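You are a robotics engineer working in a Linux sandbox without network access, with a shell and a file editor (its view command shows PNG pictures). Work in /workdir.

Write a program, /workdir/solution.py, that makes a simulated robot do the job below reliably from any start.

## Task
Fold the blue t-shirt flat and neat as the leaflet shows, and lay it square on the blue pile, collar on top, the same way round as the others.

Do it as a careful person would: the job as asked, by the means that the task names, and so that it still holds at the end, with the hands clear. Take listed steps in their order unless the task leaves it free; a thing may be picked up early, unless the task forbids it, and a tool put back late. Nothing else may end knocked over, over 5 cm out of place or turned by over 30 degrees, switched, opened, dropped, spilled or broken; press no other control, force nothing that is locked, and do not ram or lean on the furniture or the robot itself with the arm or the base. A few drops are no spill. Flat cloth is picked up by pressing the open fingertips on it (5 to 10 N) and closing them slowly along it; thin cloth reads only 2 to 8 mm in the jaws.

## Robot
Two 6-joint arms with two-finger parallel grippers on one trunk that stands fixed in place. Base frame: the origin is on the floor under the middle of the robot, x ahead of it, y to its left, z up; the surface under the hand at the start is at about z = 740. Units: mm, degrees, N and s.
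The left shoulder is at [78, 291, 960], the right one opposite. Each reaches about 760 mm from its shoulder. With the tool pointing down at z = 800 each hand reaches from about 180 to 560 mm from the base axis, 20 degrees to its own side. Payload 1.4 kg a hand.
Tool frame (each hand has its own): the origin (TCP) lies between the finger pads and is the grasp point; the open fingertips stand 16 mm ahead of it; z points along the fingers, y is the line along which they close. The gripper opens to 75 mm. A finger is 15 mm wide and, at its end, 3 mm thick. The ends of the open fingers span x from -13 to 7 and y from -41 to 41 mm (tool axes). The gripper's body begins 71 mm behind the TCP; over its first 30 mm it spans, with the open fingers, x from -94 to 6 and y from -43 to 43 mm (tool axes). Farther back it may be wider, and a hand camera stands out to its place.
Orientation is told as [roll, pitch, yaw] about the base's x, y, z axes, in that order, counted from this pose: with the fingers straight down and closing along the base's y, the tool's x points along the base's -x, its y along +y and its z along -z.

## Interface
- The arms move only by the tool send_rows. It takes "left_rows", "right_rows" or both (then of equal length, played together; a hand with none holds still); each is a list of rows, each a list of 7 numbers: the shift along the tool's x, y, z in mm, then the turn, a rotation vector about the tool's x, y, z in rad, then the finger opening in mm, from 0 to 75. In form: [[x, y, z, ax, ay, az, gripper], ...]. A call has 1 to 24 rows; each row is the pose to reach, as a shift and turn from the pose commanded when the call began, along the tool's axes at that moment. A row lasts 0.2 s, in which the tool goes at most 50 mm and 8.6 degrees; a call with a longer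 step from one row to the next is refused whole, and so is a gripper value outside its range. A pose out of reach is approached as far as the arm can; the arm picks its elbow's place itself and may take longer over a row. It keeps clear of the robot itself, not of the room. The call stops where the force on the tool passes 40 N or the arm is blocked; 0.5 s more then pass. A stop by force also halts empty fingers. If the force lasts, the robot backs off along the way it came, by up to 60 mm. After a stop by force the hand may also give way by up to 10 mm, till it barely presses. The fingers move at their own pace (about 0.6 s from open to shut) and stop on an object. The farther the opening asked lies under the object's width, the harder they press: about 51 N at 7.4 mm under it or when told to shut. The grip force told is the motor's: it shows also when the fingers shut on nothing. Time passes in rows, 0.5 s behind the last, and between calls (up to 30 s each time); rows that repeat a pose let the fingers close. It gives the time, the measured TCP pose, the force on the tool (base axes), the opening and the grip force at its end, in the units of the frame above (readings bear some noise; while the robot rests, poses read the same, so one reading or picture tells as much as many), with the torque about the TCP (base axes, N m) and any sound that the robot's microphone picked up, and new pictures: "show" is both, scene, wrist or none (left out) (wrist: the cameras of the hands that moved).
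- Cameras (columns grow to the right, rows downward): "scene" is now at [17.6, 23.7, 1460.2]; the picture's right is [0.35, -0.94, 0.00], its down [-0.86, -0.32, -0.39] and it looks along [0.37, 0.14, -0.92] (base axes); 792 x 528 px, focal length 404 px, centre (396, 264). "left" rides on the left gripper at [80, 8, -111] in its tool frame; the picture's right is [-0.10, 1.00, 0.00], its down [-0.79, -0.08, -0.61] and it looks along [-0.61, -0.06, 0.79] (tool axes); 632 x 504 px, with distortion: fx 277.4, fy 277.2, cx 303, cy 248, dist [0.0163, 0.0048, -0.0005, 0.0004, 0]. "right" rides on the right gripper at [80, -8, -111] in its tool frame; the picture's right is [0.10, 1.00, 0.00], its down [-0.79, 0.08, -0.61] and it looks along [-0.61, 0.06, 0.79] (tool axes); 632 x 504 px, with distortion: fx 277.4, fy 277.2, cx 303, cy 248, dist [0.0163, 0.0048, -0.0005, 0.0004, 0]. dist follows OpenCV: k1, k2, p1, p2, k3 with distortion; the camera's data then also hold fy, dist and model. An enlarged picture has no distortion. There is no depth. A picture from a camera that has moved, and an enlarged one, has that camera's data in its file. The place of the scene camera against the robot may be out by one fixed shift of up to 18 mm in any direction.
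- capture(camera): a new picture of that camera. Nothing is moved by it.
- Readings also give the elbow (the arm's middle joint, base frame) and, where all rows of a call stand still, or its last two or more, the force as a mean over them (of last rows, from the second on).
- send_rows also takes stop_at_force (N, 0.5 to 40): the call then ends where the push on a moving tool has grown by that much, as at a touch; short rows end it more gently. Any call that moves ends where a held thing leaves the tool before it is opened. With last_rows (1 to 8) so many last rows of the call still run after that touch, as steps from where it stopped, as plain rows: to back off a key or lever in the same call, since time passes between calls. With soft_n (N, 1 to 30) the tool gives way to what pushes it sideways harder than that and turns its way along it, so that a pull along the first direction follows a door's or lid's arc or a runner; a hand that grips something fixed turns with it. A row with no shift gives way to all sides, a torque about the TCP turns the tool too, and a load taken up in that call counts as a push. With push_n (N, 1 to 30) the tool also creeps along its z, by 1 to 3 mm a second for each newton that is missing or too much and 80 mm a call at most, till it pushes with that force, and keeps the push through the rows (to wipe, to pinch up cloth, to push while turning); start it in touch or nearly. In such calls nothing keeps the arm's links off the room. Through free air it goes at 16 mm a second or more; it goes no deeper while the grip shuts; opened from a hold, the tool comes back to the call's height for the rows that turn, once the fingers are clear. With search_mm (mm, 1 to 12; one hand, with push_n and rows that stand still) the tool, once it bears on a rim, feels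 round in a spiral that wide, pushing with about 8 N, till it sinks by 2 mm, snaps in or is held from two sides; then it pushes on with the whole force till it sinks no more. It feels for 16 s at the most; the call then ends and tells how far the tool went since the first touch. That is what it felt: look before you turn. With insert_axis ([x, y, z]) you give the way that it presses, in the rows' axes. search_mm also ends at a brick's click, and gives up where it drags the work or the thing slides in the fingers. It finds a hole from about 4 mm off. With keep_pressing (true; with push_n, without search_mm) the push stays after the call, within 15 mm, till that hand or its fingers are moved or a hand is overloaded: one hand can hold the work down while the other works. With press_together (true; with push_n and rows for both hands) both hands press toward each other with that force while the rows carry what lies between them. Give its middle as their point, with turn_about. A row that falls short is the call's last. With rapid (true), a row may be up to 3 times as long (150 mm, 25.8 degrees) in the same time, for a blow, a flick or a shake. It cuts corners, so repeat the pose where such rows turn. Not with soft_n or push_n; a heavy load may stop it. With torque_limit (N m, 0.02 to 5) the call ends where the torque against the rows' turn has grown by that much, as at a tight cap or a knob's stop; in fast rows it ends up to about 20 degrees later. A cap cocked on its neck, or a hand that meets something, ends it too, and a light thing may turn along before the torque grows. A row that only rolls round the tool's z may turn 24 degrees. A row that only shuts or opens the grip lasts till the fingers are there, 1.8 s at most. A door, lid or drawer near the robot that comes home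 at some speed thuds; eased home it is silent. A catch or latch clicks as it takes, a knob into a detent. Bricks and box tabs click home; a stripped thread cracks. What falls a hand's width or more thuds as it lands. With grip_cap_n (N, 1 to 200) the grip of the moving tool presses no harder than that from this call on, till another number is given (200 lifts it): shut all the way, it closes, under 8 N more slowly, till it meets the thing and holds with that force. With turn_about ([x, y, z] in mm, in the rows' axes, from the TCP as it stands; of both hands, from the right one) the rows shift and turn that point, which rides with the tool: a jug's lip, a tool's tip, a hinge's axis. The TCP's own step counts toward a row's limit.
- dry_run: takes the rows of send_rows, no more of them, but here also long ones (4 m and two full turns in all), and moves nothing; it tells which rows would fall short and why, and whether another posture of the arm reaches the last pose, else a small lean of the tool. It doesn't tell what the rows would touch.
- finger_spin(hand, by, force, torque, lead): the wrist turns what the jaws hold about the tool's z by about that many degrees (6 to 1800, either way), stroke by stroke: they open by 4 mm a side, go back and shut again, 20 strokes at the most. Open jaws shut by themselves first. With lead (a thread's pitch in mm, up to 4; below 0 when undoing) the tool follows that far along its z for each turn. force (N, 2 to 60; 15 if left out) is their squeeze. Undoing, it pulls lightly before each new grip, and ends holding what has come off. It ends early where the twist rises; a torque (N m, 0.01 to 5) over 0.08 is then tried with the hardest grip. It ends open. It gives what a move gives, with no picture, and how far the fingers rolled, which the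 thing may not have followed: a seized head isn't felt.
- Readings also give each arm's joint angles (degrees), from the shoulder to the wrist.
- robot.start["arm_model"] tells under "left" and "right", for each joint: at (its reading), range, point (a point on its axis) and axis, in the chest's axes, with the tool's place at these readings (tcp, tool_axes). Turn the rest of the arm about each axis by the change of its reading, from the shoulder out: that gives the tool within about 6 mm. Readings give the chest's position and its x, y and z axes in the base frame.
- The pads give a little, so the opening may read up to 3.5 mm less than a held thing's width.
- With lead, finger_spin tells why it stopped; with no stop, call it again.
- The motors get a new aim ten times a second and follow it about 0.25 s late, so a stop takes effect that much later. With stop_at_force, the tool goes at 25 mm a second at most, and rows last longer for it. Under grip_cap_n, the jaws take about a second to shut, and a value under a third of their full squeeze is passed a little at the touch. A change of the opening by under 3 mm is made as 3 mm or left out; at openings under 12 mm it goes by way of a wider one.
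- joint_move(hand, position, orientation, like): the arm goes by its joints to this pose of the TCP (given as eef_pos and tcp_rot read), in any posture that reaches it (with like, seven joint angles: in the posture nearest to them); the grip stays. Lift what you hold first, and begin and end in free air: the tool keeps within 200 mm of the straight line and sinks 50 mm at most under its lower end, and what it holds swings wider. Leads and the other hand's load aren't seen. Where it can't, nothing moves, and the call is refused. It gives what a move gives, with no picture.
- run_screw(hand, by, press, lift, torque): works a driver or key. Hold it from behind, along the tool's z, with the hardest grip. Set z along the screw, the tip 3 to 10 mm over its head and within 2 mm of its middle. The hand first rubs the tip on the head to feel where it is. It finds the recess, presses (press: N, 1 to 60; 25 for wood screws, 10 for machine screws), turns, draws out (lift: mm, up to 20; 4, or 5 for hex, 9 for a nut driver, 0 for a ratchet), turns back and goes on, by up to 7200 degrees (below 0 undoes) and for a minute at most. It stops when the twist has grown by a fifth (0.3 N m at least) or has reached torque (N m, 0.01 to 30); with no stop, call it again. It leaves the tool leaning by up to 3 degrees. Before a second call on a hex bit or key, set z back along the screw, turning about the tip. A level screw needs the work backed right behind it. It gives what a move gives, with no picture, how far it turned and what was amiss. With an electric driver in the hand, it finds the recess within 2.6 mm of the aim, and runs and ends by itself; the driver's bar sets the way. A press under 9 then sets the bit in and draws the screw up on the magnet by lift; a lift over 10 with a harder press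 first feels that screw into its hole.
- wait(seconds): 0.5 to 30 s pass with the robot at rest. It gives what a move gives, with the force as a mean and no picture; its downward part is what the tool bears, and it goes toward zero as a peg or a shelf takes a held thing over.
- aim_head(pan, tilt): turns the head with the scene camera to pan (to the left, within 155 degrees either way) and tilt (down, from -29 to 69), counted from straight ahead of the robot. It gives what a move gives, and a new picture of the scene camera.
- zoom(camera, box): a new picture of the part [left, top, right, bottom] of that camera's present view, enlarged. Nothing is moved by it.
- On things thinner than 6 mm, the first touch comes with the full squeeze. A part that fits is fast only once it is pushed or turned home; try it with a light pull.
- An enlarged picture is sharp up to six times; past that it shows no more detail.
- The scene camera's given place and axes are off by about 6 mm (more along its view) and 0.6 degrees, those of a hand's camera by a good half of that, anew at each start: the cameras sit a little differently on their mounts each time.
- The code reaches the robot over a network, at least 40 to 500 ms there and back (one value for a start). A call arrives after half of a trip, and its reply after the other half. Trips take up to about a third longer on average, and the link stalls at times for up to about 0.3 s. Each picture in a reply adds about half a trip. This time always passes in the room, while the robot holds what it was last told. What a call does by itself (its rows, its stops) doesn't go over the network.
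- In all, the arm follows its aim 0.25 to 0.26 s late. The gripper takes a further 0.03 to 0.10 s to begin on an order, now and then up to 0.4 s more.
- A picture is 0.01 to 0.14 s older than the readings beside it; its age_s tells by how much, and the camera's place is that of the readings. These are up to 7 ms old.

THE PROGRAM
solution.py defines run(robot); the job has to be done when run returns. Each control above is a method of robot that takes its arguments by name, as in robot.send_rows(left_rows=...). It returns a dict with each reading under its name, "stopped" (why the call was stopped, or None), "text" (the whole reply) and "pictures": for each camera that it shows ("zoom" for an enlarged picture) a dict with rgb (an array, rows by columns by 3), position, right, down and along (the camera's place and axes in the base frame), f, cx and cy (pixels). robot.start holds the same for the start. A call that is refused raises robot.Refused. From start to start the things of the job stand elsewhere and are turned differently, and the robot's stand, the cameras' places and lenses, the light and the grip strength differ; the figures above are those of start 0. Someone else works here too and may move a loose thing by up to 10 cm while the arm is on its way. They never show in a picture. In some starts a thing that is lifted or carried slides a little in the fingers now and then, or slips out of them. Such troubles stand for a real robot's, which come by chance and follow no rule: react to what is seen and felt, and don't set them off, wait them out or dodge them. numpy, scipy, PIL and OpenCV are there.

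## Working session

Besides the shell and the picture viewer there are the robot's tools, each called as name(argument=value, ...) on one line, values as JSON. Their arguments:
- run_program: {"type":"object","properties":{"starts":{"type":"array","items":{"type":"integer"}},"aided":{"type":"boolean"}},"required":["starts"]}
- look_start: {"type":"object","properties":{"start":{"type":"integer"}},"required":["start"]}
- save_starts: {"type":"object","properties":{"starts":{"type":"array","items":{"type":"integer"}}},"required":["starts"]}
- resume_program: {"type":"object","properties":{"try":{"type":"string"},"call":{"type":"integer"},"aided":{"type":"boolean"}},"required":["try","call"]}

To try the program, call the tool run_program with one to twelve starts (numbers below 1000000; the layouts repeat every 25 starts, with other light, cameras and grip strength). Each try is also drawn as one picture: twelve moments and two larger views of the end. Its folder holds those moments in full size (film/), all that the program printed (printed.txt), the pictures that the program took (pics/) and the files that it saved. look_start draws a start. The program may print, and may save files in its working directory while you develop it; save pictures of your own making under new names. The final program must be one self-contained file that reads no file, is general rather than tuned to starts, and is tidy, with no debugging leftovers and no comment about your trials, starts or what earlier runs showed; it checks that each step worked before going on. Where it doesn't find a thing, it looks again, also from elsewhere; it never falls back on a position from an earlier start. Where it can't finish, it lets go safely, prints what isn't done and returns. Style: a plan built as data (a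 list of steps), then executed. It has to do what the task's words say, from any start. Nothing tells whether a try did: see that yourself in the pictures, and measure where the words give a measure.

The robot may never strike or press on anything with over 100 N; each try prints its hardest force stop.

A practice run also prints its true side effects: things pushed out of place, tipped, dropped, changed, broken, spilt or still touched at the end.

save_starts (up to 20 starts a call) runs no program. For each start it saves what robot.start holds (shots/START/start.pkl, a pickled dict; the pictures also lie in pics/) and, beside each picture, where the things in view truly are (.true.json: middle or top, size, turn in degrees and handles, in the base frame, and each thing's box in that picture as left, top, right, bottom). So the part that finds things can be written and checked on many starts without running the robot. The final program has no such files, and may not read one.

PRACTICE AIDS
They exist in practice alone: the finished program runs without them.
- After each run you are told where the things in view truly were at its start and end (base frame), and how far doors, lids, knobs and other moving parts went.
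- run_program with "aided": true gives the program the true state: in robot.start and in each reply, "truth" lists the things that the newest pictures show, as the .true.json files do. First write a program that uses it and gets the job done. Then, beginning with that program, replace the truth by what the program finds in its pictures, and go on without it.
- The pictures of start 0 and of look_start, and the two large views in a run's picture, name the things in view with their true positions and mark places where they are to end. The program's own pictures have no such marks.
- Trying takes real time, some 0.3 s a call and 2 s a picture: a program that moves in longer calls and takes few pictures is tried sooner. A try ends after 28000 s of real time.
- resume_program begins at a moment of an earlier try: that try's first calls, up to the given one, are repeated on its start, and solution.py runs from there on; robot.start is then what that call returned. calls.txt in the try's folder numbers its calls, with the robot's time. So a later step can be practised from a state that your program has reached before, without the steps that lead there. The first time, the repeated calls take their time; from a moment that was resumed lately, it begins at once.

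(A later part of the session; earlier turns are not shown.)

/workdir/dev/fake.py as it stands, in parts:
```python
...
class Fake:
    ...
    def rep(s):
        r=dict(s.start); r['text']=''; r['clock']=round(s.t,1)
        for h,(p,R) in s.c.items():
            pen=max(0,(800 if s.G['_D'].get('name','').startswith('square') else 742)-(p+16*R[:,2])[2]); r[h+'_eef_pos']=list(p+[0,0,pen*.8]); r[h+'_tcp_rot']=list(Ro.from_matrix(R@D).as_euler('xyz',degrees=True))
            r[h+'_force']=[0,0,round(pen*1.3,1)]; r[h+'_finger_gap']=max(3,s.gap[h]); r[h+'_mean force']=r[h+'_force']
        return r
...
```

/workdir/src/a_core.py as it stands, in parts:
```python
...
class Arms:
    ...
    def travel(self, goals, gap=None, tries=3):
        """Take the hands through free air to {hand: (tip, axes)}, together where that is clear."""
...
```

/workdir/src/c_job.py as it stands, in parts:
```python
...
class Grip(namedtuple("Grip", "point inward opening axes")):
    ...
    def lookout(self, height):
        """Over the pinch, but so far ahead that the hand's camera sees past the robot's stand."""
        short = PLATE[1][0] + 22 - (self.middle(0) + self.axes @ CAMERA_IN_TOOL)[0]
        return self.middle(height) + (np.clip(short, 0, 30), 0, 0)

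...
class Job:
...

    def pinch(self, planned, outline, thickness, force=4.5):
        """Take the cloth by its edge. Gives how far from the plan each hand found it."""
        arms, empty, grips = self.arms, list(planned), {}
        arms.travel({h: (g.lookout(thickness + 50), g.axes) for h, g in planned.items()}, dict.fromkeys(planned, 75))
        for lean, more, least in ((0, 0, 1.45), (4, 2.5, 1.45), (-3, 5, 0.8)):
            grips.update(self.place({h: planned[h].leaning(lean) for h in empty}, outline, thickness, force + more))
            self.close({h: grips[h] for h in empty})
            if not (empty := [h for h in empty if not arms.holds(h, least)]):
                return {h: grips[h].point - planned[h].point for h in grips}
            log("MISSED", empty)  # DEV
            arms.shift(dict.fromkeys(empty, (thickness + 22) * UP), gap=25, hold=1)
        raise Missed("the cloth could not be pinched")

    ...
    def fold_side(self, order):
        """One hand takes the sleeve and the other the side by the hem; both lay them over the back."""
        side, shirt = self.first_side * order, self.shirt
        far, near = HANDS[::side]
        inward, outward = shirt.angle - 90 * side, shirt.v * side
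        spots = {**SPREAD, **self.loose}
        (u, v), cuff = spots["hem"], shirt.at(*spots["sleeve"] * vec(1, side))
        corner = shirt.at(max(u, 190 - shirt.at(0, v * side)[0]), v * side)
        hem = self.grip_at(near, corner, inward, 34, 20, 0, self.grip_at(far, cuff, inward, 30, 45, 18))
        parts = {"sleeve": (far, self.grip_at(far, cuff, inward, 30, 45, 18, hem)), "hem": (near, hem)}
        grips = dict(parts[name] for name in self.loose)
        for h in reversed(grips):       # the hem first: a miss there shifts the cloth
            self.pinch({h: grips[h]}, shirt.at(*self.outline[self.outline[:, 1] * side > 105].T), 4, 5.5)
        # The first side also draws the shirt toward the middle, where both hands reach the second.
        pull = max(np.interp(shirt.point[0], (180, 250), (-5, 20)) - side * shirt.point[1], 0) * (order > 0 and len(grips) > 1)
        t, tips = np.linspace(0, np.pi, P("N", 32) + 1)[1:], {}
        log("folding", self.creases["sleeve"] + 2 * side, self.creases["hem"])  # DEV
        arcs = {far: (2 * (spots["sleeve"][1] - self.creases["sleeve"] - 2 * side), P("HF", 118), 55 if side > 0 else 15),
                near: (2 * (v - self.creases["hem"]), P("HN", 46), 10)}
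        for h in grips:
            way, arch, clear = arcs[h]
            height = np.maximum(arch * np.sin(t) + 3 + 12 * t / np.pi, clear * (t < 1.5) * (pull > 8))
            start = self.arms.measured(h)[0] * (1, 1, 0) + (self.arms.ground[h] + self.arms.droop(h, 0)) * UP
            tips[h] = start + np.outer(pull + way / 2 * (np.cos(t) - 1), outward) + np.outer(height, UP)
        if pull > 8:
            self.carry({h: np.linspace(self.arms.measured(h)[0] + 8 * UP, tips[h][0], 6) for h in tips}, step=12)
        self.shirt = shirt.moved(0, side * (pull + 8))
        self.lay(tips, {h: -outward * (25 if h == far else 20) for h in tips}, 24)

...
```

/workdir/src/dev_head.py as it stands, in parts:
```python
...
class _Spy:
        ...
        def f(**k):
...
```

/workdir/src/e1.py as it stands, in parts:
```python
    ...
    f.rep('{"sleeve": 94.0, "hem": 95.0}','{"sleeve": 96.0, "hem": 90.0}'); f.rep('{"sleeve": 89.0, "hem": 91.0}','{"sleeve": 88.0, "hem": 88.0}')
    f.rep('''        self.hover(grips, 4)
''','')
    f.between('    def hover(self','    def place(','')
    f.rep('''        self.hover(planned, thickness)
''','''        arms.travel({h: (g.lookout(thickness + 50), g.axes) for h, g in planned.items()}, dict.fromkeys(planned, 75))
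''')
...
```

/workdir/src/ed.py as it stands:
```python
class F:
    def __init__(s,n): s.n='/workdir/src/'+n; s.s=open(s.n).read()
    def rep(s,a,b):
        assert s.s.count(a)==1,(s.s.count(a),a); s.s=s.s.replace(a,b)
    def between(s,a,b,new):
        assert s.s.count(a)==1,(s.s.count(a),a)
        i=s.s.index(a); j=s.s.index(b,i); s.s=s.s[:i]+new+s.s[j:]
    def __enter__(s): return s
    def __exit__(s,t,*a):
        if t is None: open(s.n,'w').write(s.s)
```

```bash
cd /workdir; cat src/a_core.py
```

```text
from collections import namedtuple
from contextlib import suppress
from itertools import cycle, repeat

import numpy as np
import cv2
from scipy.spatial.transform import Rotation

HANDS = ("left", "right")
SIDE = {"left": 1, "right": -1}
OTHER = {"left": "right", "right": "left"}
UP = np.array([0.0, 0.0, 1.0])
DOWN = np.diag([-1.0, 1.0, -1.0])   # tool axes with the fingers straight down
TABLE = 740.0
ROWS = 24                           # in one call
TIP = 16.0                          # fingertips ahead of the TCP


class Failed(Exception):
    """A step could not be done."""


class Missed(Failed):
    """An action went wrong in a way that another look and try may mend."""


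def vec(*a):
    return np.array(a, float)


def dot(a, b):
    return (a * b).sum(-1)


def heading(deg):
    return vec(np.cos(np.radians(deg)), np.sin(np.radians(deg)), 0)


def wrap(deg, period=360.0):
    return (deg + period / 2) % period - period / 2


def ori(yaw=0.0, tilt=0.0, spin=0.0):
    """Tool axes: fingers down, spun about themselves, tilted to point ahead, then turned by yaw."""
    a = np.stack(np.broadcast_arrays(yaw, -np.asarray(tilt), spin), -1)
    m = Rotation.from_euler("ZYZ", a.reshape(-1, 3), degrees=True).as_matrix()
    return m.reshape(a.shape[:-1] + (3, 3)) @ DOWN


def turn(axis, deg):
    return Rotation.from_rotvec(np.radians(deg) * np.asarray(axis, float)).as_matrix()


def angle_between(a, b):
    return np.degrees(np.arccos(np.clip(((a * b).sum((-1, -2)) - 1) / 2, -1, 1)))


def blend(a, b, shares):
    """Orientations on the way from a to b (b may be a stack); the shares come last."""
    w = Rotation.from_matrix((a.T @ b).reshape(-1, 3, 3)).as_rotvec()
    w = w[:, None] * np.asarray(shares, float)[:, None]
    return (a @ Rotation.from_rotvec(w.reshape(-1, 3)).as_matrix()).reshape(b.shape[:-2] + (-1, 3, 3))


def pose_between(poses, place):
    """The (tip, axes, gap) at a place along a list of them."""
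    i = min(int(place), len(poses) - 2)
    (p0, r0, g0), (p1, r1, g1), share = poses[i], poses[i + 1], place - i
    return p0 + (p1 - p0) * share, blend(r0, r1, [share])[0], g0 + (g1 - g0) * share


# ---------------------------------------------------------------- the arms' shape

SHOULDER_OUT, UPPER, FORE, FORE_UP, WRIST = 20.0, 264.0, 245.0, 60.0, 74.0
WRIST_IN_TOOL = vec(-44.3, 0, -166.3 - TIP)
CAMERA_IN_TOOL = vec(80, 0, -111 - TIP)
PLATE = (vec(-200, -440, 700), vec(166, 440, 840))      # the stand that carries both arms
HAND_BALLS = np.array([[97, 0, -128, 24], [50, 0, -132, 12], [-15, -22, -102, 24], [-15, 22, -102, 24],
                       [-72, -22, -102, 24], [-72, 22, -102, 24], [-20, -32, -76, 18], [-20, 32, -76, 18],
                       [-44, 0, -141, 36], [-44, 0, -182, 38], [-44, 0, -87, 41], [-10, 0, -40, 14]], float)
RADII = np.r_[50, 50, 42, 42, 42, 48, 68, 55, 50, 45, 40, 40, 40, 36, 36, HAND_BALLS[:, 3]]
KEEP_OFF = np.r_[[12] * 19, [22] * 4, [12] * 4]          # from the stand
OUTER = slice(8, None)                                  # forearm, wrist and hand; the last two cover the fingers


def arm_base(hand):
    return vec(60, 300 * SIDE[hand], 960)


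def posture(hand, tip, axes):
    """Elbow-up solution: joint angles, margin to the joints' ends and balls that cover the arm."""
    tip, x = np.broadcast_arrays(tip, axes[..., 0])
    axes = np.broadcast_to(axes, tip.shape + (3,))
    y, z = axes[..., 1], axes[..., 2]
    base = arm_base(hand)
    wrist = tip + axes @ WRIST_IN_TOOL
    q1 = np.arctan2(wrist[..., 1] - base[1], wrist[..., 0] - base[0])
    out = np.stack([np.cos(q1), np.sin(q1), 0 * q1], -1)
    side = np.cross(UP, out)
    link = z - dot(z, side)[..., None] * side
    link /= np.linalg.norm(link, axis=-1, keepdims=True) + 1e-9
    back = np.cross(link, side)
    shoulder, pitch = base + SHOULDER_OUT * out, wrist - WRIST * link
    far, high = dot(pitch - shoulder, out), (pitch - shoulder)[..., 2]
    span, fore = np.hypot(far, high), np.hypot(FORE, FORE_UP)
    a = np.arctan2(high, far) + np.arccos(np.clip((UPPER**2 + span**2 - fore**2) / (2 * UPPER * span), -1, 1))
    elbow = shoulder + UPPER * (np.cos(a)[..., None] * out + np.sin(a)[..., None] * UP)
    b = np.arctan2((pitch - elbow)[..., 2], dot(pitch - elbow, out)) - np.arctan2(FORE_UP, FORE)
    q = np.degrees(np.stack([q1, np.pi / 2 - a, a - b, b - np.arctan2(link[..., 2], dot(link, out)),
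                             np.arcsin(np.clip(dot(z, side), -1, 1)),
                             np.arctan2(dot(y, back), -dot(x, back))], -1))
    margin = np.minimum((vec(140, 88, 175, 88, 88, 118) - abs(q)).min(-1), (UPPER + fore - span) / 1.5)
    crook = elbow + FORE_UP * (np.cos(b)[..., None] * UP - np.sin(b)[..., None] * out)
    balls = [base - 70 * UP + 0 * out]
    balls += [shoulder + (elbow - shoulder) * t for t in np.linspace(0, 1, 6)]
    balls += [crook + (pitch - crook) * t for t in np.linspace(0, 1, 6)]
    balls += [wrist + 40 * back, wrist + 70 * back]
    on_hand = tip[..., None, :] + np.einsum("...ij,kj->...ki", axes, HAND_BALLS[:, :3])
    return q, margin, np.concatenate([np.stack(balls, -2), on_hand], -2)


def pose_at(hand, q):
    """Fingertip and tool axes at these joint angles."""
    out, side = heading(q[0]), heading(q[0] + 90)
    upper, fore, link = (turn(side, d) @ out for d in (q[1] - 90, q[1] + q[2] - 90, q[1] + q[2] + q[3] - 90))
    back = np.cross(link, side)
    z = turn(back, q[4]) @ link
    x = turn(z, q[5]) @ -back
    axes = np.stack([x, np.cross(z, x), z], -1)
    wrist = (arm_base(hand) + SHOULDER_OUT * out + UPPER * upper + FORE * fore
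             + FORE_UP * np.cross(fore, side) + WRIST * link)
    return wrist - axes @ WRIST_IN_TOOL, axes


def box_gap(points, low, high):
    return np.linalg.norm(np.maximum(np.maximum(low - points, points - high), 0), axis=-1)


def arm_gap(a, b):
    gaps = np.linalg.norm(a[..., :, None, :] - b[..., None, :, :], axis=-1) - RADII[:, None] - RADII
    return gaps.min((-1, -2))


def grid(*ranges):
    return [g.ravel() for g in np.meshgrid(*ranges, indexing="ij")]


class Arms:
    """Moves both hands along fingertip paths that are checked against the robot and the room."""

    def __init__(self, robot):
        self.robot, self.last = robot, robot.start
        self.aim = {h: self.measured(h) for h in HANDS}
        self.gap = {h: min(75.0, self.last[h + "_finger_gap"]) for h in HANDS}
        self.obstacles, self.ground = {}, dict.fromkeys(HANDS, TABLE)

    def measured(self, hand):
        axes = Rotation.from_euler("xyz", self.last[hand + "_tcp_rot"], degrees=True).as_matrix() @ DOWN
        return np.array(self.last[hand + "_eef_pos"]) + TIP * axes[:, 2], axes

    def balls(self, hand):
        return posture(hand, *self.aim[hand])[2]

    def slack(self, hand, tip, axes):
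        """Least room to spare (0 is just enough) to joint ends, stand, table and other things."""
        _, margin, balls = posture(hand, tip, axes)
        outer, radii = balls[..., OUTER, :], RADII[OUTER]
        room = [3 * (margin - 3), (box_gap(outer, *PLATE) - radii - KEEP_OFF[OUTER]).min(-1),
                (outer[..., 2] - radii)[..., :-2].min(-1) - TABLE - 12]
        for centre, frame, half in self.obstacles.values():
            room.append((box_gap((outer - centre) @ frame, -half, half) - radii)[..., :-2].min(-1) - 10)
        return np.min(room, 0), balls

    def choose(self, hand, tips, options, cost, other=None):
        """Index and spare room of the best run of orientations (one per tip): cheap and roomy."""
        order = np.argsort(cost)
        best = (np.inf, None, None)
        for i in range(0, len(order), 100):
            part = order[i:i + 100]
            if cost[part[0]] >= best[0]:
                break
            room, balls = self.slack(hand, tips[part] if tips.ndim == 3 else tips, options[part])
            room = room.min(-1)
            if other is not None:
                keep = room > -25
                room[keep] = np.minimum(room[keep], (arm_gap(balls[keep], other).min(-1) - 20) / 2)
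            total = cost[part] + 0.6 * np.maximum(18 - room, 0) + 20 * np.maximum(-room, 0)
            best = min(best, (total.min(), part[total.argmin()], room[total.argmin()]), key=lambda b: b[0])
        return best[1:]

    def move(self, paths, step=30.0, hold=0, smooth=False, **options):
        """Play {hand: [(tip, axes, gap), ...]} together; None keeps a value. True if played in full."""
        knots = {h: [(*self.aim[h], self.gap[h])] for h in paths}
        for h, path in paths.items():
            for goal in path:
                knots[h].append(tuple(old if new is None else new for new, old in zip(goal, knots[h][-1])))
        spans = np.max([[max(np.linalg.norm(a[0] - b[0]) / step, angle_between(a[1], b[1]) / 7.5, 0.01)
                         for a, b in zip(k, k[1:])] for k in knots.values()], 0)
        marks = np.r_[0, np.cumsum(spans if smooth else np.ceil(spans - 1e-3))]
        places = np.interp(np.linspace(0, marks[-1], int(np.ceil(marks[-1])) + 1)[1:], marks, np.arange(len(marks)))
        places = np.r_[places, places[-1:].repeat(hold)]
        ROWS = _D.get("film") or 24  # DEV
        for first in range(0, len(places), ROWS):
            poses = {h: [pose_between(knots[h], place) for place in places[first:first + ROWS]] for h in paths}
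            self.last = self.robot.send_rows(**{h + "_rows": [self.row(h, *p) for p in poses[h]] for h in paths}, **options)
            cut_short = self.last["stopped"] or "out of reach" in self.last["text"]
            for h in paths:
                tip, axes, self.gap[h] = poses[h][-1]
                self.aim[h] = (tip, axes)
                if cut_short and np.linalg.norm(self.measured(h)[0] - tip) > 4:
                    self.aim[h] = self.measured(h)
            trace(self, paths)  # DEV
            if self.last["stopped"]:
                return False
        return True

    def row(self, hand, tip, axes, gap):
        tip0, axes0 = self.aim[hand]
        shift = axes0.T @ ((tip - TIP * axes[:, 2]) - (tip0 - TIP * axes0[:, 2]))
        spin = Rotation.from_matrix(axes0.T @ axes).as_rotvec()
        return [*map(float, shift), *map(float, spin), float(np.clip(gap, 0, 75))]

    def shift(self, by, gap=None, **options):
        return self.move({h: [(self.aim[h][0] + d, None, gap)] for h, d in by.items()}, **options)

    def course(self, tips, wanted, shares=None):
        """Poses along {hand: tips}, in which each tool turns as near to its wanted axes as there is room."""
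        turns = np.stack(grid(*[np.arange(-75, 76, 15.0)] * 3), -1)
        turns = turns[np.linalg.norm(turns, axis=1) <= 100]
        hands, poses = list(tips), {}
        balls = {h: None if h in tips else self.balls(h) for h in HANDS}
        for h in hands + hands[:-1]:
            ends = Rotation.from_rotvec(np.radians(turns)).as_matrix() @ wanted[h]
            options = blend(self.aim[h][1], ends, np.linspace(0, 1, len(tips[h]) + 1)[1:] if shares is None else shares)
            i, room = self.choose(h, tips[h], options, np.linalg.norm(turns * (1, 1, 2), axis=1), balls[OTHER[h]])
            log("course", h, turns[i], "room", round(room))  # DEV
            balls[h] = posture(h, tips[h], options[i])[2]
            poses[h] = [(tip, axes, None) for tip, axes in zip(tips[h], options[i])]
        return poses

    def lift(self, hands, height=55.0):
        tips = {h: self.aim[h][0] + np.outer([0.5, 1], height * UP) for h in hands}
        return self.move(self.course(tips, {h: self.aim[h][1] for h in hands}), step=20)

    def press(self, hands, force=4.5):
        """Lower the fingertips till each hand bears on what lies below, and note the height felt there."""
        free = {h: min(self.last[h + "_force"][2], 1.0) for h in hands}
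        stride = {h: np.clip(np.hypot(*(self.aim[h][0] - arm_base(h))[:2]) / 150, 2, 3.5) for h in hands}
        for _ in range(16):
            load = {h: self.last[h + "_force"][2] - free[h] for h in hands}
            steps = {h: -stride[h] * (1 if load[h] < force - 2.5 else 0.5) * UP for h in hands if load[h] < force}
            if not steps:
                for h in hands:
                    self.ground[h] = self.measured(h)[0][2] - self.droop(h, self.gap[h])
                return
            self.shift(steps)
            free.update({h: -np.inf for h in hands if h not in steps})
        raise Missed("the fingertips did not meet the table")

    def droop(self, hand, gap):
        """How far the lowest corner of the fingertips stands under the point between them."""
        x, y, _ = self.aim[hand][1][2]
        return max(13 * x, -7 * x) + abs(y) * gap / 2

    def holds(self, hand, least=0.3):
        return self.gap[hand] == 0 and self.last[hand + "_finger_gap"] > least

    def routes(self, hand, goal, count=12):
        """Ways to the goal by the joints, straight or by a raised pose, the shortest first."""
        q0, q1 = posture(hand, *self.aim[hand])[0], posture(hand, *goal)[0]
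        stations = [[]]
        for reach, height, tilt in ((330, 900, 10), (420, 900, 20), (280, 960, 5), (480, 950, 35)):
            def raised(q, spin):
                tip = (arm_base(hand) + reach * heading(q[0])) * vec(1, 1, 0) + height * UP
                return np.r_[posture(hand, tip, ori(q[0], tilt))[0][:5], spin]
            stations += [[raised((q0 + q1) / 2, (q0[5] + q1[5]) / 2)], [raised(q1, q1[5])], [raised(q0, q0[5])],
                         [raised(q0, q0[5]), raised(q1, q1[5])]]
        found = []
        for via in stations:
            knots = np.array([q0, *via, q1])
            length = np.r_[0, np.cumsum(np.linalg.norm(np.diff(knots, axis=0) * vec(2, 1, 1, .6, .6, .4), axis=1) + 1e-6)]
            at = np.linspace(0, length[-1], count + 1)[1:]
            poses = [pose_at(hand, q) for q in np.stack([np.interp(at, length, k) for k in knots.T], -1)]
            tips, axes = np.array([p[0] for p in poses]), np.array([p[1] for p in poses])
            room, balls = self.slack(hand, tips, axes)
            floor = min(self.aim[hand][0][2], goal[0][2], TABLE + 110) - 4
            ends = min(self.slack(hand, *self.aim[hand])[0], room[-1], 0)
            found.append((min(room.min() - ends + 3, tips[:, 2].min() - floor, 0), length[-1], poses, balls))
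        return sorted(found, key=lambda r: (-r[0], r[1]))

    def travel(self, goals, gap=None, tries=3):
        """Take the hands through free air to {hand: (tip, axes)}, together where that is clear."""
        goals = {h: g for h, g in goals.items()
                 if np.linalg.norm(g[0] - self.aim[h][0]) > 1 or angle_between(g[1], self.aim[h][1]) > 1}
        if not goals:
            return
        ways = {h: self.routes(h, g)[:4] if (g := goals.get(h)) else [(0, 0, None, self.balls(h)[None])]
                for h in HANDS}
        plans = []
        for a in ways["left"]:
            for b in ways["right"]:
                for extra, order, pairs in (
                        (0, [HANDS], [(a[3], b[3])]),
                        (100, [HANDS[:1], HANDS[1:]], [(a[3], self.balls("right")), (a[3][-1], b[3])]),
                        (100, [HANDS[1:], HANDS[:1]], [(self.balls("left"), b[3]), (a[3], b[3][-1])])):
                    room = min(a[0], b[0], *(arm_gap(*p).min() - 15 for p in pairs))
                    plans.append((-room, a[1] + b[1] + extra, order, {"left": a[2], "right": b[2]}))
        lack, _, order, poses = min(plans, key=lambda p: p[:2])
        if lack > 0 or len(order) > 1: log("travel lack", lack, order)  # DEV
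        if lack > 12:
            raise Failed("no clear way for the arms")
        for group in order:
            paths = {h: [(*p, (gap or {}).get(h)) for p in poses[h]] for h in group if h in goals}
            if paths and not self.move(paths, step=48, smooth=True):
                if tries == 1:
                    raise Failed("an arm was stopped on its way")
                self.lift(list(paths), 30)
                return self.travel(goals, gap, tries - 1)
        astray = [h for h in goals if np.linalg.norm(self.measured(h)[0] - goals[h][0]) > 7]
        if astray and tries > 1:
            self.aim.update({h: self.measured(h) for h in astray})
            self.travel(goals, gap, 1)
```

```bash
cd /workdir; cat src/b_see.py; cat src/dev_head.py src/mk.py src/fake.py
```

```text
# ---------------------------------------------------------------- the shirt's shape

class Spot:
    """A place on the table with a direction: u runs from hem to collar, v to the left of that."""

    def __init__(self, point, angle):
        self.point, self.angle = vec(point[0], point[1], TABLE), float(angle)
        self.u, self.v = heading(angle), heading(angle + 90)

    def at(self, u, v=0.0, z=0.0):
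        return self.point + sum(np.multiply.outer(*pair) for pair in ((u, self.u), (v, self.v), (z, UP)))

    def moved(self, u, v=0.0, by=0.0):
        return Spot(self.at(u, v), self.angle + by)

    def local(self, point):
        return (point - self.point) @ self.u, (point - self.point) @ self.v

    def near(self, other, distance, angle):
        return np.linalg.norm(self.point - other.point) < distance and abs(wrap(self.angle - other.angle)) < angle

    def corners(self, u, v, z=0.0):
        return self.at(*grid([-u, u], [-v, v], [0, z]))

    def __repr__(self):  # DEV
        return f"Spot(({self.point[0]:.1f},{self.point[1]:.1f}),{self.angle:.1f})"  # DEV


def polyline(corners, step=8.0):
    corners = np.array(corners, float)
    return np.concatenate([np.linspace(a, b, int(np.linalg.norm(b - a) / step) + 1, endpoint=False)
                           for a, b in zip(corners, corners[1:])])


NECK = 434.0                        # from the hem to the back of the neck
LEFT_HALF = polyline([(0, 0), (0, 166), (260, 165), (247, 200), (337, 256), (404, 137), (431, 72),
                      (445, 52), (436, 30), (NECK, 0)], 4)
OUTLINE = np.r_[LEFT_HALF, LEFT_HALF * (1, -1)][::2]
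COLLAR = OUTLINE[(OUTLINE[:, 0] > 400) & (abs(OUTLINE[:, 1]) < 75)]
BLUE, YELLOW, RED, WHITE = range(4)
PRINT = np.array([(u, v + middle, ink) for ink, middle in ((YELLOW, 41), (RED, 0), (WHITE, -41))
                  for u in (-16, -6, 6, 16) for v in (-13, 0, 13)]
                 + [(u, v, YELLOW) for u in (34, 42) for v in (-40, 0, 40)]
                 + [(u, v + side, BLUE) for u in (27, 38) for v in (-40, 0, 40) for side in (-14, 14)]
                 + [(-24, v, BLUE) for v in range(-50, 51, 20)]
                 + [(u, v, BLUE) for u in (-12, 0, 12) for v in (-65, 65)], float)
PILE = (115.0, 95.0, 42.0)          # half length, half width and height
THICK = 24.0                        # of the folded shirt at its print
PRINT_TO_PILE = 48.0                # from the print of the top shirt to the pile's middle


# ---------------------------------------------------------------- seeing

def project(cam, points):
    d = points - cam["position"]
    depth = np.maximum(d @ cam["along"], 1.0)
    return np.stack([cam["cx"] + cam["f"] * (d @ cam["right"]) / depth,
                     cam["cy"] + cam["f"] * (d @ cam["down"]) / depth], -1)


def cast(cam, pixels, z):
    """Where the rays through these pixels meet the height z."""
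    rays = (cam["along"] + (pixels[..., :1] - cam["cx"]) / cam["f"] * cam["right"]
            + (pixels[..., 1:] - cam["cy"]) / cam["f"] * cam["down"])
    return cam["position"] + rays * ((z - cam["position"][2]) / rays[..., 2:])


def blue(rgb):
    c = cv2.GaussianBlur(rgb.astype(np.float32), (0, 0), 0.8)
    return (c[..., 2] - c[..., 0]) / (c[..., 2] + c[..., 0] + 25) > 0.06


def opened(mask, size):
    return cv2.morphologyEx(mask.astype(np.uint8), cv2.MORPH_OPEN, np.ones((size, size)))


def rim(mask):
    return mask - cv2.erode(mask, np.ones((3, 3), np.uint8))


def nearness(mask, reach):
    return np.maximum(1 - cv2.distanceTransform(1 - mask, cv2.DIST_L2, 3) / reach, 0)


def outlines(mask):
    return cv2.findContours(mask, cv2.RETR_EXTERNAL, cv2.CHAIN_APPROX_NONE)[0]


class View:
    """A picture redrawn as seen from above at one height; pixel [i, j] is i mm ahead, j to the left."""

    CORNER, SIZE = vec(100, -560, 0), (760, 1300)

    def __init__(self, cam, height):
        self.cam, self.z = cam, TABLE + height
        lens = np.array([[cam["f"], 0, cam["cx"]], [0, cam["f"], cam["cy"]], [0, 0, 1]], float)
        plane = np.c_[vec(0, 1, 0), vec(1, 0, 0), self.CORNER + self.z * UP - cam["position"]]
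        warp = lens @ np.array([cam["right"], cam["down"], cam["along"]]) @ plane
        self.rgb = cv2.warpPerspective(cam["rgb"], warp, self.SIZE[::-1], flags=cv2.INTER_LINEAR | cv2.WARP_INVERSE_MAP)
        mask = opened(blue(self.rgb), 3)
        self.blue = mask > 0
        self.cloth = cv2.drawContours(mask, outlines(mask), -1, 1, -1)
        self.hidden_to = cast(cam, project(cam, vec(PLATE[1][0], 0, PLATE[1][2])), self.z)[0] + 10

    def index(self, points):
        ij = np.clip(np.rint(points - self.CORNER)[..., :2], 0, np.array(self.SIZE) - 1).astype(int)
        return ij[..., 0], ij[..., 1]

    def shadow(self, corners):
        """The part of the view that a body with these corners covers."""
        seen = cast(self.cam, project(self.cam, corners), self.z) - self.CORNER
        return cv2.convexHull(seen[:, 1::-1].astype(np.int32))

    def without(self, pile):
        cv2.fillConvexPoly(self.cloth, self.shadow(pile.corners(PILE[0] + 12, PILE[1] + 12, PILE[2])), 0)
        return self

    def piece(self):
        """Outline of the largest piece of cloth, or None."""
        found = max(outlines(self.cloth), key=cv2.contourArea, default=None)
        if found is None or cv2.contourArea(found) < 20000:
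            return None
        return self.CORNER + np.c_[found[:, 0, ::-1], np.full(len(found), TABLE)]

    def reach(self, starts, direction, limit=480):
        """How far the cloth goes on from each start."""
        on = self.cloth[self.index(starts[..., None, :] + np.arange(limit)[:, None] * direction)]
        return on.argmin(-1) - 0.5

    def band(self, spot, stations):
        """The spot, set on the middle line of a band of cloth, and the band's widths at these stations."""
        for _ in range(2):
            left, right = (self.reach(spot.at(stations), s * spot.v) for s in (1, -1))
            slope, offset = np.polyfit(stations, (left - right) / 2, 1)
            spot = spot.moved(0, offset, np.degrees(np.arctan(slope)))
        return spot, left + right

    def collar_signs(self, spots):
        """How much the packet's end ahead of each spot looks like the collar: an uneven edge with seams behind it."""
        level, across = np.log(self.rgb[..., 2].astype(np.float32) + 10), np.arange(-70.0, 71, 2)
        seams = np.maximum(cv2.GaussianBlur(level, (0, 0), 3) - cv2.GaussianBlur(level, (0, 0), 1.2) - 0.012, 0)
        seams *= cv2.erode(self.cloth, np.ones((13, 13)))
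        signs = []
        for spot in spots:
            edge = self.reach(spot.at(0, across), spot.u)
            uneven = np.std(edge - np.polyval(np.polyfit(across, edge, 2), across))
            signs.append(uneven * (0.5 + 1000 * seams[self.index(spot.at(*grid(range(50, 115), across[8:-8])))].mean()))
        return np.array(signs)

    def match(self, score, marks, guess, reach, swing, turn_step=3.0):
        """The spot near the guess where the marks (u, v, layer) gather the most score, and its mean."""
        layer, step = marks[:, 2].astype(int), 6.0
        for _ in range(4):
            dx, dy = grid(*[np.arange(-np.ceil(reach / step), np.ceil(reach / step) + 1) * step] * 2)
            shifts, best = np.c_[dx, dy, 0 * dx], (-np.inf, None)
            for by in np.arange(-swing, swing + 1e-6, turn_step or 1):
                spot = guess.moved(0, 0, by)
                total = score[(layer, *self.index(spot.at(marks[:, 0], marks[:, 1]) + shifts[:, None]))].mean(1)
                if total.max() > best[0]:
                    best = (total.max(), Spot(spot.point + shifts[total.argmax()], spot.angle))
            guess, reach, swing, step, turn_step = best[1], 1.5 * step, 1.6 * turn_step, step / 2.5, turn_step / 2.5
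        return guess, best[0]

    def match_outline(self, outline, guess, reach=60, swing=15, turn_step=3.0):
        edge = rim(self.cloth)
        edge[:max(int(self.hidden_to - self.CORNER[0]), 0)] = 0
        return self.match(nearness(edge, 9)[None], np.c_[outline, np.zeros(len(outline))], guess, reach, swing, turn_step)

    def match_edge(self, points, reach=28):
        """The least shift that lays these points on a border between cloth and bare table, and the share that fit."""
        _, g, b = np.moveaxis(cv2.GaussianBlur(self.rgb.astype(np.float32), (0, 0), 0.8), -1, 0)
        edge = rim(opened(b - g > 0.04 * g + 1, 3))
        lit, shaded = opened((g - b > 0.15 * g + 12) | (g > 235), 3), opened(g - b > 0.14 * g, 3)
        near = np.maximum(nearness(edge & cv2.dilate(lit, np.ones((13, 13))), 5),
                          nearness(edge & cv2.dilate(shaded, np.ones((17, 17))), 5) / 2)
        shifts = np.stack(grid(*[np.arange(-reach, reach + 1.0)] * 2, [0]), -1)
        fit = near[self.index(points + shifts[:, None])].mean(1)
        best = np.argmax(fit - 0.002 * abs(shifts).sum(1))
        return shifts[best], fit[best]

    def inks(self):
        r, g, b = np.moveaxis(cv2.GaussianBlur(self.rgb.astype(np.float32), (0, 0), 1.0), -1, 0)
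        inked = (cv2.morphologyEx(self.cloth, cv2.MORPH_CLOSE, np.ones((25, 25))) > 0) & ~self.blue & (r > 90)
        red = inked & (r - g > np.maximum(0.17 * r, g - b))
        yellow = inked & (g - b > np.maximum(0.2 * r, r - g))
        layers = [self.blue, yellow, red, inked & ~red & ~yellow]
        return np.array([cv2.GaussianBlur(m.astype(np.float32), (0, 0), 3.0) for m in layers])

    def match_print(self, guess, reach, swing):
        """The three coloured blocks on the chest: the middle of the red one."""
        return self.match(self.inks(), PRINT, guess, reach, swing)

    def find_print(self):
        """The same, wherever it lies."""
        inks = self.inks()
        centres = cv2.connectedComponentsWithStats(opened(inks[RED] > 0.5, 9))[3][1:]
        found = [self.match(inks, PRINT, Spot(self.CORNER[:2] + c[::-1], 0), 12, 180) for c in centres]
        return max(found, key=lambda f: f[1], default=(None, 0))


def camera(picture, error=0.0):
    cam = {key: np.asarray(picture[key]) for key in ("rgb", "right", "down", "along", "f", "cx", "cy")}
    return {**cam, "position": np.array(picture["position"], float) - error}


def mount_error(cam, tip, axes, gap, reach=28):
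    """By how many pixels a hand's camera shows its own open fingertips off their place."""
    errors = []
    for side in (1, -1):
        place = project(cam, tip + axes @ vec(7, side * (gap / 2 + 1.5), 0))
        column, row = place.astype(int) - reach
        seen = cam["rgb"][row:row + 3 * reach, column:column + 2 * reach]
        level = np.where(blue(seen), 255, seen.max(-1))
        dark = opened(level < 2 * max(np.percentile(level, 8), 25), 3)
        finger = max(outlines(dark), key=cv2.contourArea, default=np.zeros((1, 1, 2)))[:, 0]
        errors.append(finger[finger[:, 1] < finger[:, 1].min() + 2].mean(0) + (column, row) - place)
    log("mount", *errors)  # DEV
    return np.mean(errors, 0) * (np.linalg.norm(errors[0] - errors[1]) < 14)


class Eyes:
    """The cameras, with their places corrected by where they see the fingers."""

    def __init__(self, robot, arms):
        self.robot, self.arms, self.error, self.whole = robot, arms, np.zeros(3), None
        self.head_poses = cycle([(12, 64), (25, 58), (0, 58)])
        if robot.start["clock"] > 1: self.mounts = None; return  # DEV
        self.mounts = {h: mount_error(camera(robot.start["pictures"][h]), *arms.measured(h), arms.gap[h]) for h in HANDS}

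    def corrected(self, picture):
        return camera(picture, self.error)

    def from_hand(self, hand, picture, height):
        cam = camera(picture)
        cam["cx"], cam["cy"] = self.mounts[hand] + (cam["cx"], cam["cy"])
        return View(cam, height)

    def look_elsewhere(self):
        pan, tilt = next(self.head_poses)
        self.whole = self.robot.aim_head(pan=pan, tilt=tilt)["pictures"]["scene"]

    def zoom(self, points):
        """An enlarged picture that takes in these points."""
        pixels, size = project(self.corrected(self.whole), points), np.array(self.whole["rgb"].shape[1::-1])
        half = min((np.ptp(pixels, axis=0) / size).max(), 1.0) * size / 2
        middle = np.clip((pixels.min(0) + pixels.max(0)) / 2, half, size - half)
        box = [int(round(edge)) for edge in np.r_[middle - half, middle + half]]
        return self.robot.zoom(camera="scene", box=box)["pictures"]["zoom"]

    def view(self, points, height):
        return View(self.corrected(self.zoom(points)), height)

    def fingertip_error(self, tip, axes):
        """How far from its reading a shut fingertip is seen, where it stands out against blue cloth."""
        cam = self.corrected(self.zoom(Spot(tip, 0).corners(55, 55) + (tip[2] - TABLE) * UP))
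        rows, columns = np.nonzero(opened(~blue(cam["rgb"]), 5))
        seen = cast(cam, np.c_[columns, rows], tip[2]) - tip
        along = tip - cast(cam, project(cam, tip - 10 * axes[:, 2]), tip[2])
        seen = seen[np.linalg.norm(seen, axis=1) < 45]
        depth = seen @ along / np.linalg.norm(along)
        if len(seen) < 500 or depth.max() > 38:
            return None
        return seen[depth > depth.max() - 2].mean(0) + vec(4.5, 1.7, 0)    # the edge that shows is the near one
import warnings; warnings.filterwarnings('ignore')
import numpy as _np, pickle as _pk, base64 as _b64
_np.set_printoptions(precision=1,suppress=True,linewidth=250,legacy='1.25')
_LOG=open('log.txt','w')
def log(*a): print(*[round(float(x),2) if isinstance(x,(float,_np.floating)) else x for x in a],file=_LOG,flush=True)
_D={'calls':0,'par':{},'truth':None}
def P(name,default): return _D['par'].get(name,default)
def trace(s,hs):
    L=s.last
    for h in hs:
        m,R=s.measured(h); e=Rotation.from_matrix(R@DOWN).as_euler('ZYX',degrees=True)*[1,-1,1]
        log(f"  t={L['clock']} {h[0]} aim {s.aim[h][0]} err {m-s.aim[h][0]} ori {e.round()} F {L[h+'_force']} gap {L[h+'_finger_gap']}")
    for l in L['text'].split('\n'):
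        k=l.split(':')[0]
        if l and not any(k.endswith(x) for x in('clock','mean force','stops so far','eef_pos','tcp_rot','_force','torque','finger_gap','joint angles','elbow','chest position','chest axes','tilt',"z of")) and 'hardest press' not in l: log('>',l)
class _Spy:
    def __init__(s,r): s.r=r; s.start=r.start; s.Refused=r.Refused
    def __getattr__(s,n):
        def f(**k):
            if n=='send_rows' and _D.get('film'): k['show']=P('show','wrist')
            out=getattr(s.r,n)(**k); _D['calls']+=1
            if n=='zoom':
                log('zoom call',_D['calls'],_D.get('name'))
                for t in out.get('truth',[]):
                    if t['name']=='blue t-shirt': log('  TRUTH c',t['centre'],'own',t['own_corners'],'top',t['top_z'],'neck',t['neck'],'corners',t['corners'])
                    elif t['name']=='folded blue t-shirt' and t['centre'][2]>762: log('  TRUTH pile',t['centre'],t['yaw']+90,t['tilt'])
            return out
        return f
def dev_begin(job,robot):
    job.arms.robot=job.eyes.robot=_Spy(robot)
    key=min(STATES,key=lambda k:abs(k-robot.start['clock']),default=None)
    if key is not None and robot.start['clock']>1:
        st=_pk.loads(_b64.b64decode(STATES[key])); _D['calls']=st['calls']
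        for k,v in st['job'].items(): setattr(job,k,Spot(*v[1:]) if isinstance(v,tuple) and v[0]=='S' else v)
        job.eyes.error=st['error']; job.eyes.mounts=st.get('mounts',job.eyes.mounts); job.arms.obstacles=st['obstacles']; job.arms.gap=st['gap']; job.eyes.whole={**st['whole'],'rgb':_np.zeros((528,792,3))}; job.arms.aim=st['aim']
        _D['layout']=st['layout']; return st['step']
    return 0
def dev_step(job,i,first,name):
    if i<first or i>STOP: return True
    if i==2: _D['layout']=int(_np.argmin([_np.abs(_np.r_[job.shirt.point[:2],job.pile.point[:2],job.pile.angle*2]-_np.array(l)*[1,1,1,1,2]).sum() for l in LAYOUTS]))
    _D['par']={**COMMON,**VARIANTS.get(_D.get('layout'),{})}; _D['name']=name
    L=job.arms.last
    st=dict(step=i,calls=_D['calls'],job={k:('S',v.point,v.angle) if isinstance(v,Spot) else v for k,v in vars(job).items() if k not in('arms','eyes','picture')},error=job.eyes.error,mounts=job.eyes.mounts,obstacles=job.arms.obstacles,gap=job.arms.gap,aim=job.arms.aim,layout=_D.get('layout'),whole={k:v for k,v in (job.eyes.whole or {}).items() if k!='rgb'})
    log('STEP',i,name,'call',_D['calls'],'t',L['clock'],*(('layout',_D['layout'],_D['par'],'error',job.eyes.error) if i==max(first,2) else ()))
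    with open('states.txt','a') as f: print(i,_D['calls'],_b64.b64encode(_pk.dumps(st)).decode(),file=f)
    return False
LAYOUTS=[(253,33,532,446,1),(197,0,331,366,20),(174,13,356,450,-21),(197,0,373,442,-25),(216,-137,464,295,-27),(219,-78,427,356,-16),(177,-23,387,432,10),(170,61,353,452,1),(297,50,528,471,28),(177,-25,427,434,23),(200,-157,385,347,-13),(197,0,345,402,12),(297,100,468,488,30),(176,24,374,436,-11),(297,100,423,475,0),(225,-54,470,322,16),(197,0,400,425,-18),(266,63,397,413,-6),(200,46,376,472,-17),(178,-51,327,365,-23),(180,-54,367,316,12),(197,0,407,397,-10),(247,50,467,448,24),(172,48,348,474,10),(222,120,407,493,19)]
"""mk.py [final] | [STOP=n] [COMMON={..}] [VARIANTS={..}] [R=run_dir:step,...]"""
import sys,re,os
os.chdir('/workdir/src')
body=''.join(open(f).read() for f in('a_core.py','b_see.py','c_job.py'))
if sys.argv[1:2]==['final']:
    body=''.join(l for l in body.splitlines(True) if '# DEV' not in l)
    assert not re.search(r'\bP\("',body)
    body=re.sub(r'\n{4,}','\n\n\n',body)
    open(sys.argv[2] if len(sys.argv)>2 else '../solution.py','w').write(body); sys.exit()
o=dict(STOP='99',COMMON='{}',VARIANTS='{}',R=''); o.update(a.split('=',1) for a in sys.argv[1:])
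S={}
for r in filter(None,o['R'].split(',')):
    d,step=r.split(':'); d='/workdir/runs/'+d
    i,call,blob=[l.split() for l in open(d+'/states.txt') if l.split()[0]==step][0]
    t=[float(l.split()[1]) for l in open(d+'/calls.txt') if l.split()[0]==call][0]; S[t]=blob; print('resume',d,'call',call,'t',t)
open('../solution.py','w').write(open('dev_head.py').read()+f"STOP={o['STOP']}\nCOMMON={o['COMMON']}\nVARIANTS={o['VARIANTS']}\nSTATES={S}\n"+body+open('x_dev.py').read())
import sys,os,time,pickle,numpy as np
sys.path.insert(0,'/workdir/dev'); import importlib.util
sp=importlib.util.spec_from_file_location('f0','/workdir/dev/fake.py'); f0=importlib.util.module_from_spec(sp); sp.loader.exec_module(f0)
os.makedirs('/tmp/fk',exist_ok=True)
ANG=[5.4,-0.1,0.2,-0.1,-0.7,2.2,-0.9,-1.1,0.1,-0.1,3.6,-0.1,-0.1,-0.3,-0.1,-1.4,0.1,-2.2,1.5,-0.9,-0.5,0.1,0.1,1.4,-1.9]
def one(k):
    os.makedirs(f'/tmp/fk/{k}',exist_ok=True); os.chdir(f'/tmp/fk/{k}')
    G={'print':lambda *a,**k:print(*a,**k) if 'file' in k or 'Could' in a[0] else None}; exec(compile(open('/workdir/solution.py').read(),'solution.py','exec'),G)
    J,Spot,Eyes=G['Job'],G['Spot'],G['Eyes']; l=G['LAYOUTS'][k]; PARK=G['PARK']
    class V:
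        cam={'position':np.array([20,20,1460.])}; z=742
        def __init__(s,*a): pass
        def match_outline(s,o,g,*a): return g,1
        def reach(s,st,d): return np.full(len(st),63.)
        def without(s,p): return s
    def locate(s):
        s.shirt=Spot(l[:2],ANG[k]); s.set_pile(Spot(l[2:4],l[4])); s.length=222; s.first_hem=l[0]; s.first_side=-1 if l[1]>0 else 1; fr=G['turn'](np.array([0,1.,0]),30); s.arms.obstacles['leaflet']=(s.shirt.at(434,435)+fr@[50,0,150],fr,np.array([50,300,160.])); return True
    Eyes.look_elsewhere=lambda s,*a:setattr(s,"whole",f.start["pictures"]["scene"]); J.locate=locate; G['View']=V; Eyes.zoom=lambda s,p:s.whole; Eyes.view=lambda s,*a:V(); Eyes.fingertip_error=lambda s,*a:np.zeros(3)
    def ok(s,*a):
        s.arms.travel(PARK); s.outline=np.array([[445.,0]]); return True
    def sidein(s,*a):
        s.shirt=s.shirt.moved(-10); return ok(s)
    def over(s):
        s.top=66; s.packet=s.pile.moved(10,10,5); s.set_pile(s.pile); return ok(s)
    for n in 'corner_is_clear hem_is_clear hem_is_up is_turned pile_is_near is_square pile_is_home find_pile find_on_pile'.split(): setattr(J,n,ok)
    J.side_is_in=sidein; J.is_over=over; J.pile_moved=lambda s:False
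    J.sight=lambda s,h,g,*a:g
    G['PLAN'][:]=[st._replace(act=getattr(J,st.act.__name__),check=getattr(J,st.check.__name__)) for st in G['PLAN']]
    if os.environ.get('SKIP'):
        def skip(s,*a): s.packet=Spot((435,np.clip(l[1],-40,40)),0)
        for i in range(2,7): G['PLAN'][i]=G['PLAN'][i]._replace(act=skip)
    f=f0.Fake(k,G); t=time.time(); G['run'](f)
    rooms={}; step=None
    for ln in open('log.txt'):
        if ln.startswith('STEP'): step=ln.split()[1]
        if ' room ' in ln and not ln.startswith('STEP'):
            r=float(ln.split()[-1])
            if r<0: rooms[step+ln.split()[0]]=min(rooms.get(step+ln.split()[0],0),r)
        if ln.startswith('travel lack') and float(ln.split()[2])>0: rooms[step+'travel']=-float(ln.split()[2])
    return f'{k} t {round(f.t)} cpu {round(time.time()-t)} { {a:b for a,b in f.bad.items() if a[1]>30 or b<-7} } {rooms}'
if __name__=='__main__':
    from multiprocessing import Pool
    with Pool(2) as p:
        for r in p.imap(one,[int(a) for a in sys.argv[1:]] or range(25)): print(r,flush=True)
```

```bash
cd /workdir/src; sed -n 240,270p c_job.py; python3 - <<'E'
from ed import F
with F('c_job.py') as f:
    f.rep('''    def pinch(self, planned, outline, thickness, force=4.5):''','''    def hover(self, grips, thickness):
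        self.arms.travel({h: (g.lookout(thickness + 50), g.axes) for h, g in grips.items()}, dict.fromkeys(grips, 75))

    def pinch(self, planned, outline, thickness, force=4.5):''')
    f.rep('''        arms.travel({h: (g.lookout(thickness + 50), g.axes) for h, g in planned.items()}, dict.fromkeys(planned, 75))
        for lean''','''        self.hover(planned, thickness)
        for lean''')
    f.rep('''        for h in reversed(grips):       # the hem first''','''        self.hover(grips, 4)
        for h in reversed(grips):       # the hem first''')
E
python3 mk.py; python3 fake.py
```

```text
    def carry(self, tips, **options):
        """Carry the pinched cloth along {hand: tips}."""
        self.play(self.arms.course(tips, {h: self.arms.aim[h][1] for h in tips}), **options)

    def abreast(self, stations, apart):
        """Poses of two hands that face each other and close along u, at stations (spot, height, pitch, give).

        The hands lean away from the robot, by the same angle times each station's give, as far as reach asks."""
        tilts, best = np.arange(10, 56, 5.0), None
        tips = {h: np.array([spot.at(0, v * SIDE[h], z) for (spot, z, *_), v in zip(stations, apart)]) for h in HANDS}
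        for lean in range(0, 61, 10):
            axes = {h: np.stack([turn(spot.v, pitch - give * lean) @ ori(np.clip(spot.angle, -14, 20) - 90 * SIDE[h], tilts)
                                 for spot, _, pitch, give in stations], 1) for h in HANDS}
            (left, left_balls), (right, right_balls) = (self.arms.slack(h, tips[h], axes[h]) for h in HANDS)
            room = np.minimum(np.minimum.outer(left.min(-1), right.min(-1)),
                              arm_gap(left_balls[:, None], right_balls).min(-1) - 10)
            merit = np.minimum(room, 12) - 0.1 * (np.add.outer(abs(tilts - 30), abs(tilts - 30)) + lean)
            picks = np.unravel_index(merit.argmax(), merit.shape)
            if best is None or merit.max() > best[0]:
                best = merit.max(), {h: list(zip(tips[h], axes[h][i], repeat(None))) for h, i in zip(HANDS, picks)}
                note = tilts[list(picks)], lean, round(room[picks])  # DEV
        log("abreast", *note[:2], "room", note[2])  # DEV
        return best[1]

    def let_go(self, sweeps, opening):
        """Open, stroke the pinched part flat and lift the hands off."""
        tips = {h: self.arms.aim[h][0] + (self.arms.droop(h, opening) - self.arms.droop(h, 0)) * UP for h in sweeps}
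        self.arms.move({h: [(tips[h], None, opening)] * 2 + [(tips[h] + by, None, None)] for h, by in sweeps.items()}, step=12)
        self.arms.lift(list(sweeps))

0 t 253 cpu 2 {} {}
1 t 259 cpu 2 {} {}
2 t 282 cpu 3 {} {'2course': -10.0}
3 t 263 cpu 2 {} {}
4 t 266 cpu 2 {} {}
5 t 265 cpu 2 {} {'2course': -2.0}
6 t 282 cpu 2 {} {}
7 t 284 cpu 3 {('left plate', 40): -2.2} {'2grip': -3.0, '2course': -9.0}
8 t 255 cpu 2 {} {'9abreast': -2.0}
9 t 285 cpu 3 {} {'2course': -7.0}
10 t 272 cpu 2 {} {'2course': -2.0, '5drag': -3.39}
11 t 260 cpu 2 {} {}
12 t 251 cpu 2 {} {'9abreast': -2.0}
13 t 285 cpu 3 {} {'2course': -8.0}
14 t 247 cpu 2 {} {'9abreast': -2.0}
15 t 265 cpu 2 {} {'2course': -2.0}
16 t 262 cpu 2 {} {}
17 t 247 cpu 2 {} {'2course': -1.0}
18 t 266 cpu 3 {} {}
19 t 287 cpu 3 {} {}
20 t 280 cpu 3 {} {'2travel': -1.4}
21 t 261 cpu 2 {} {}
22 t 269 cpu 3 {} {}
23 t 284 cpu 3 {} {'2course': -10.0}
24 t 271 cpu 3 {} {'2course': -2.0}
```

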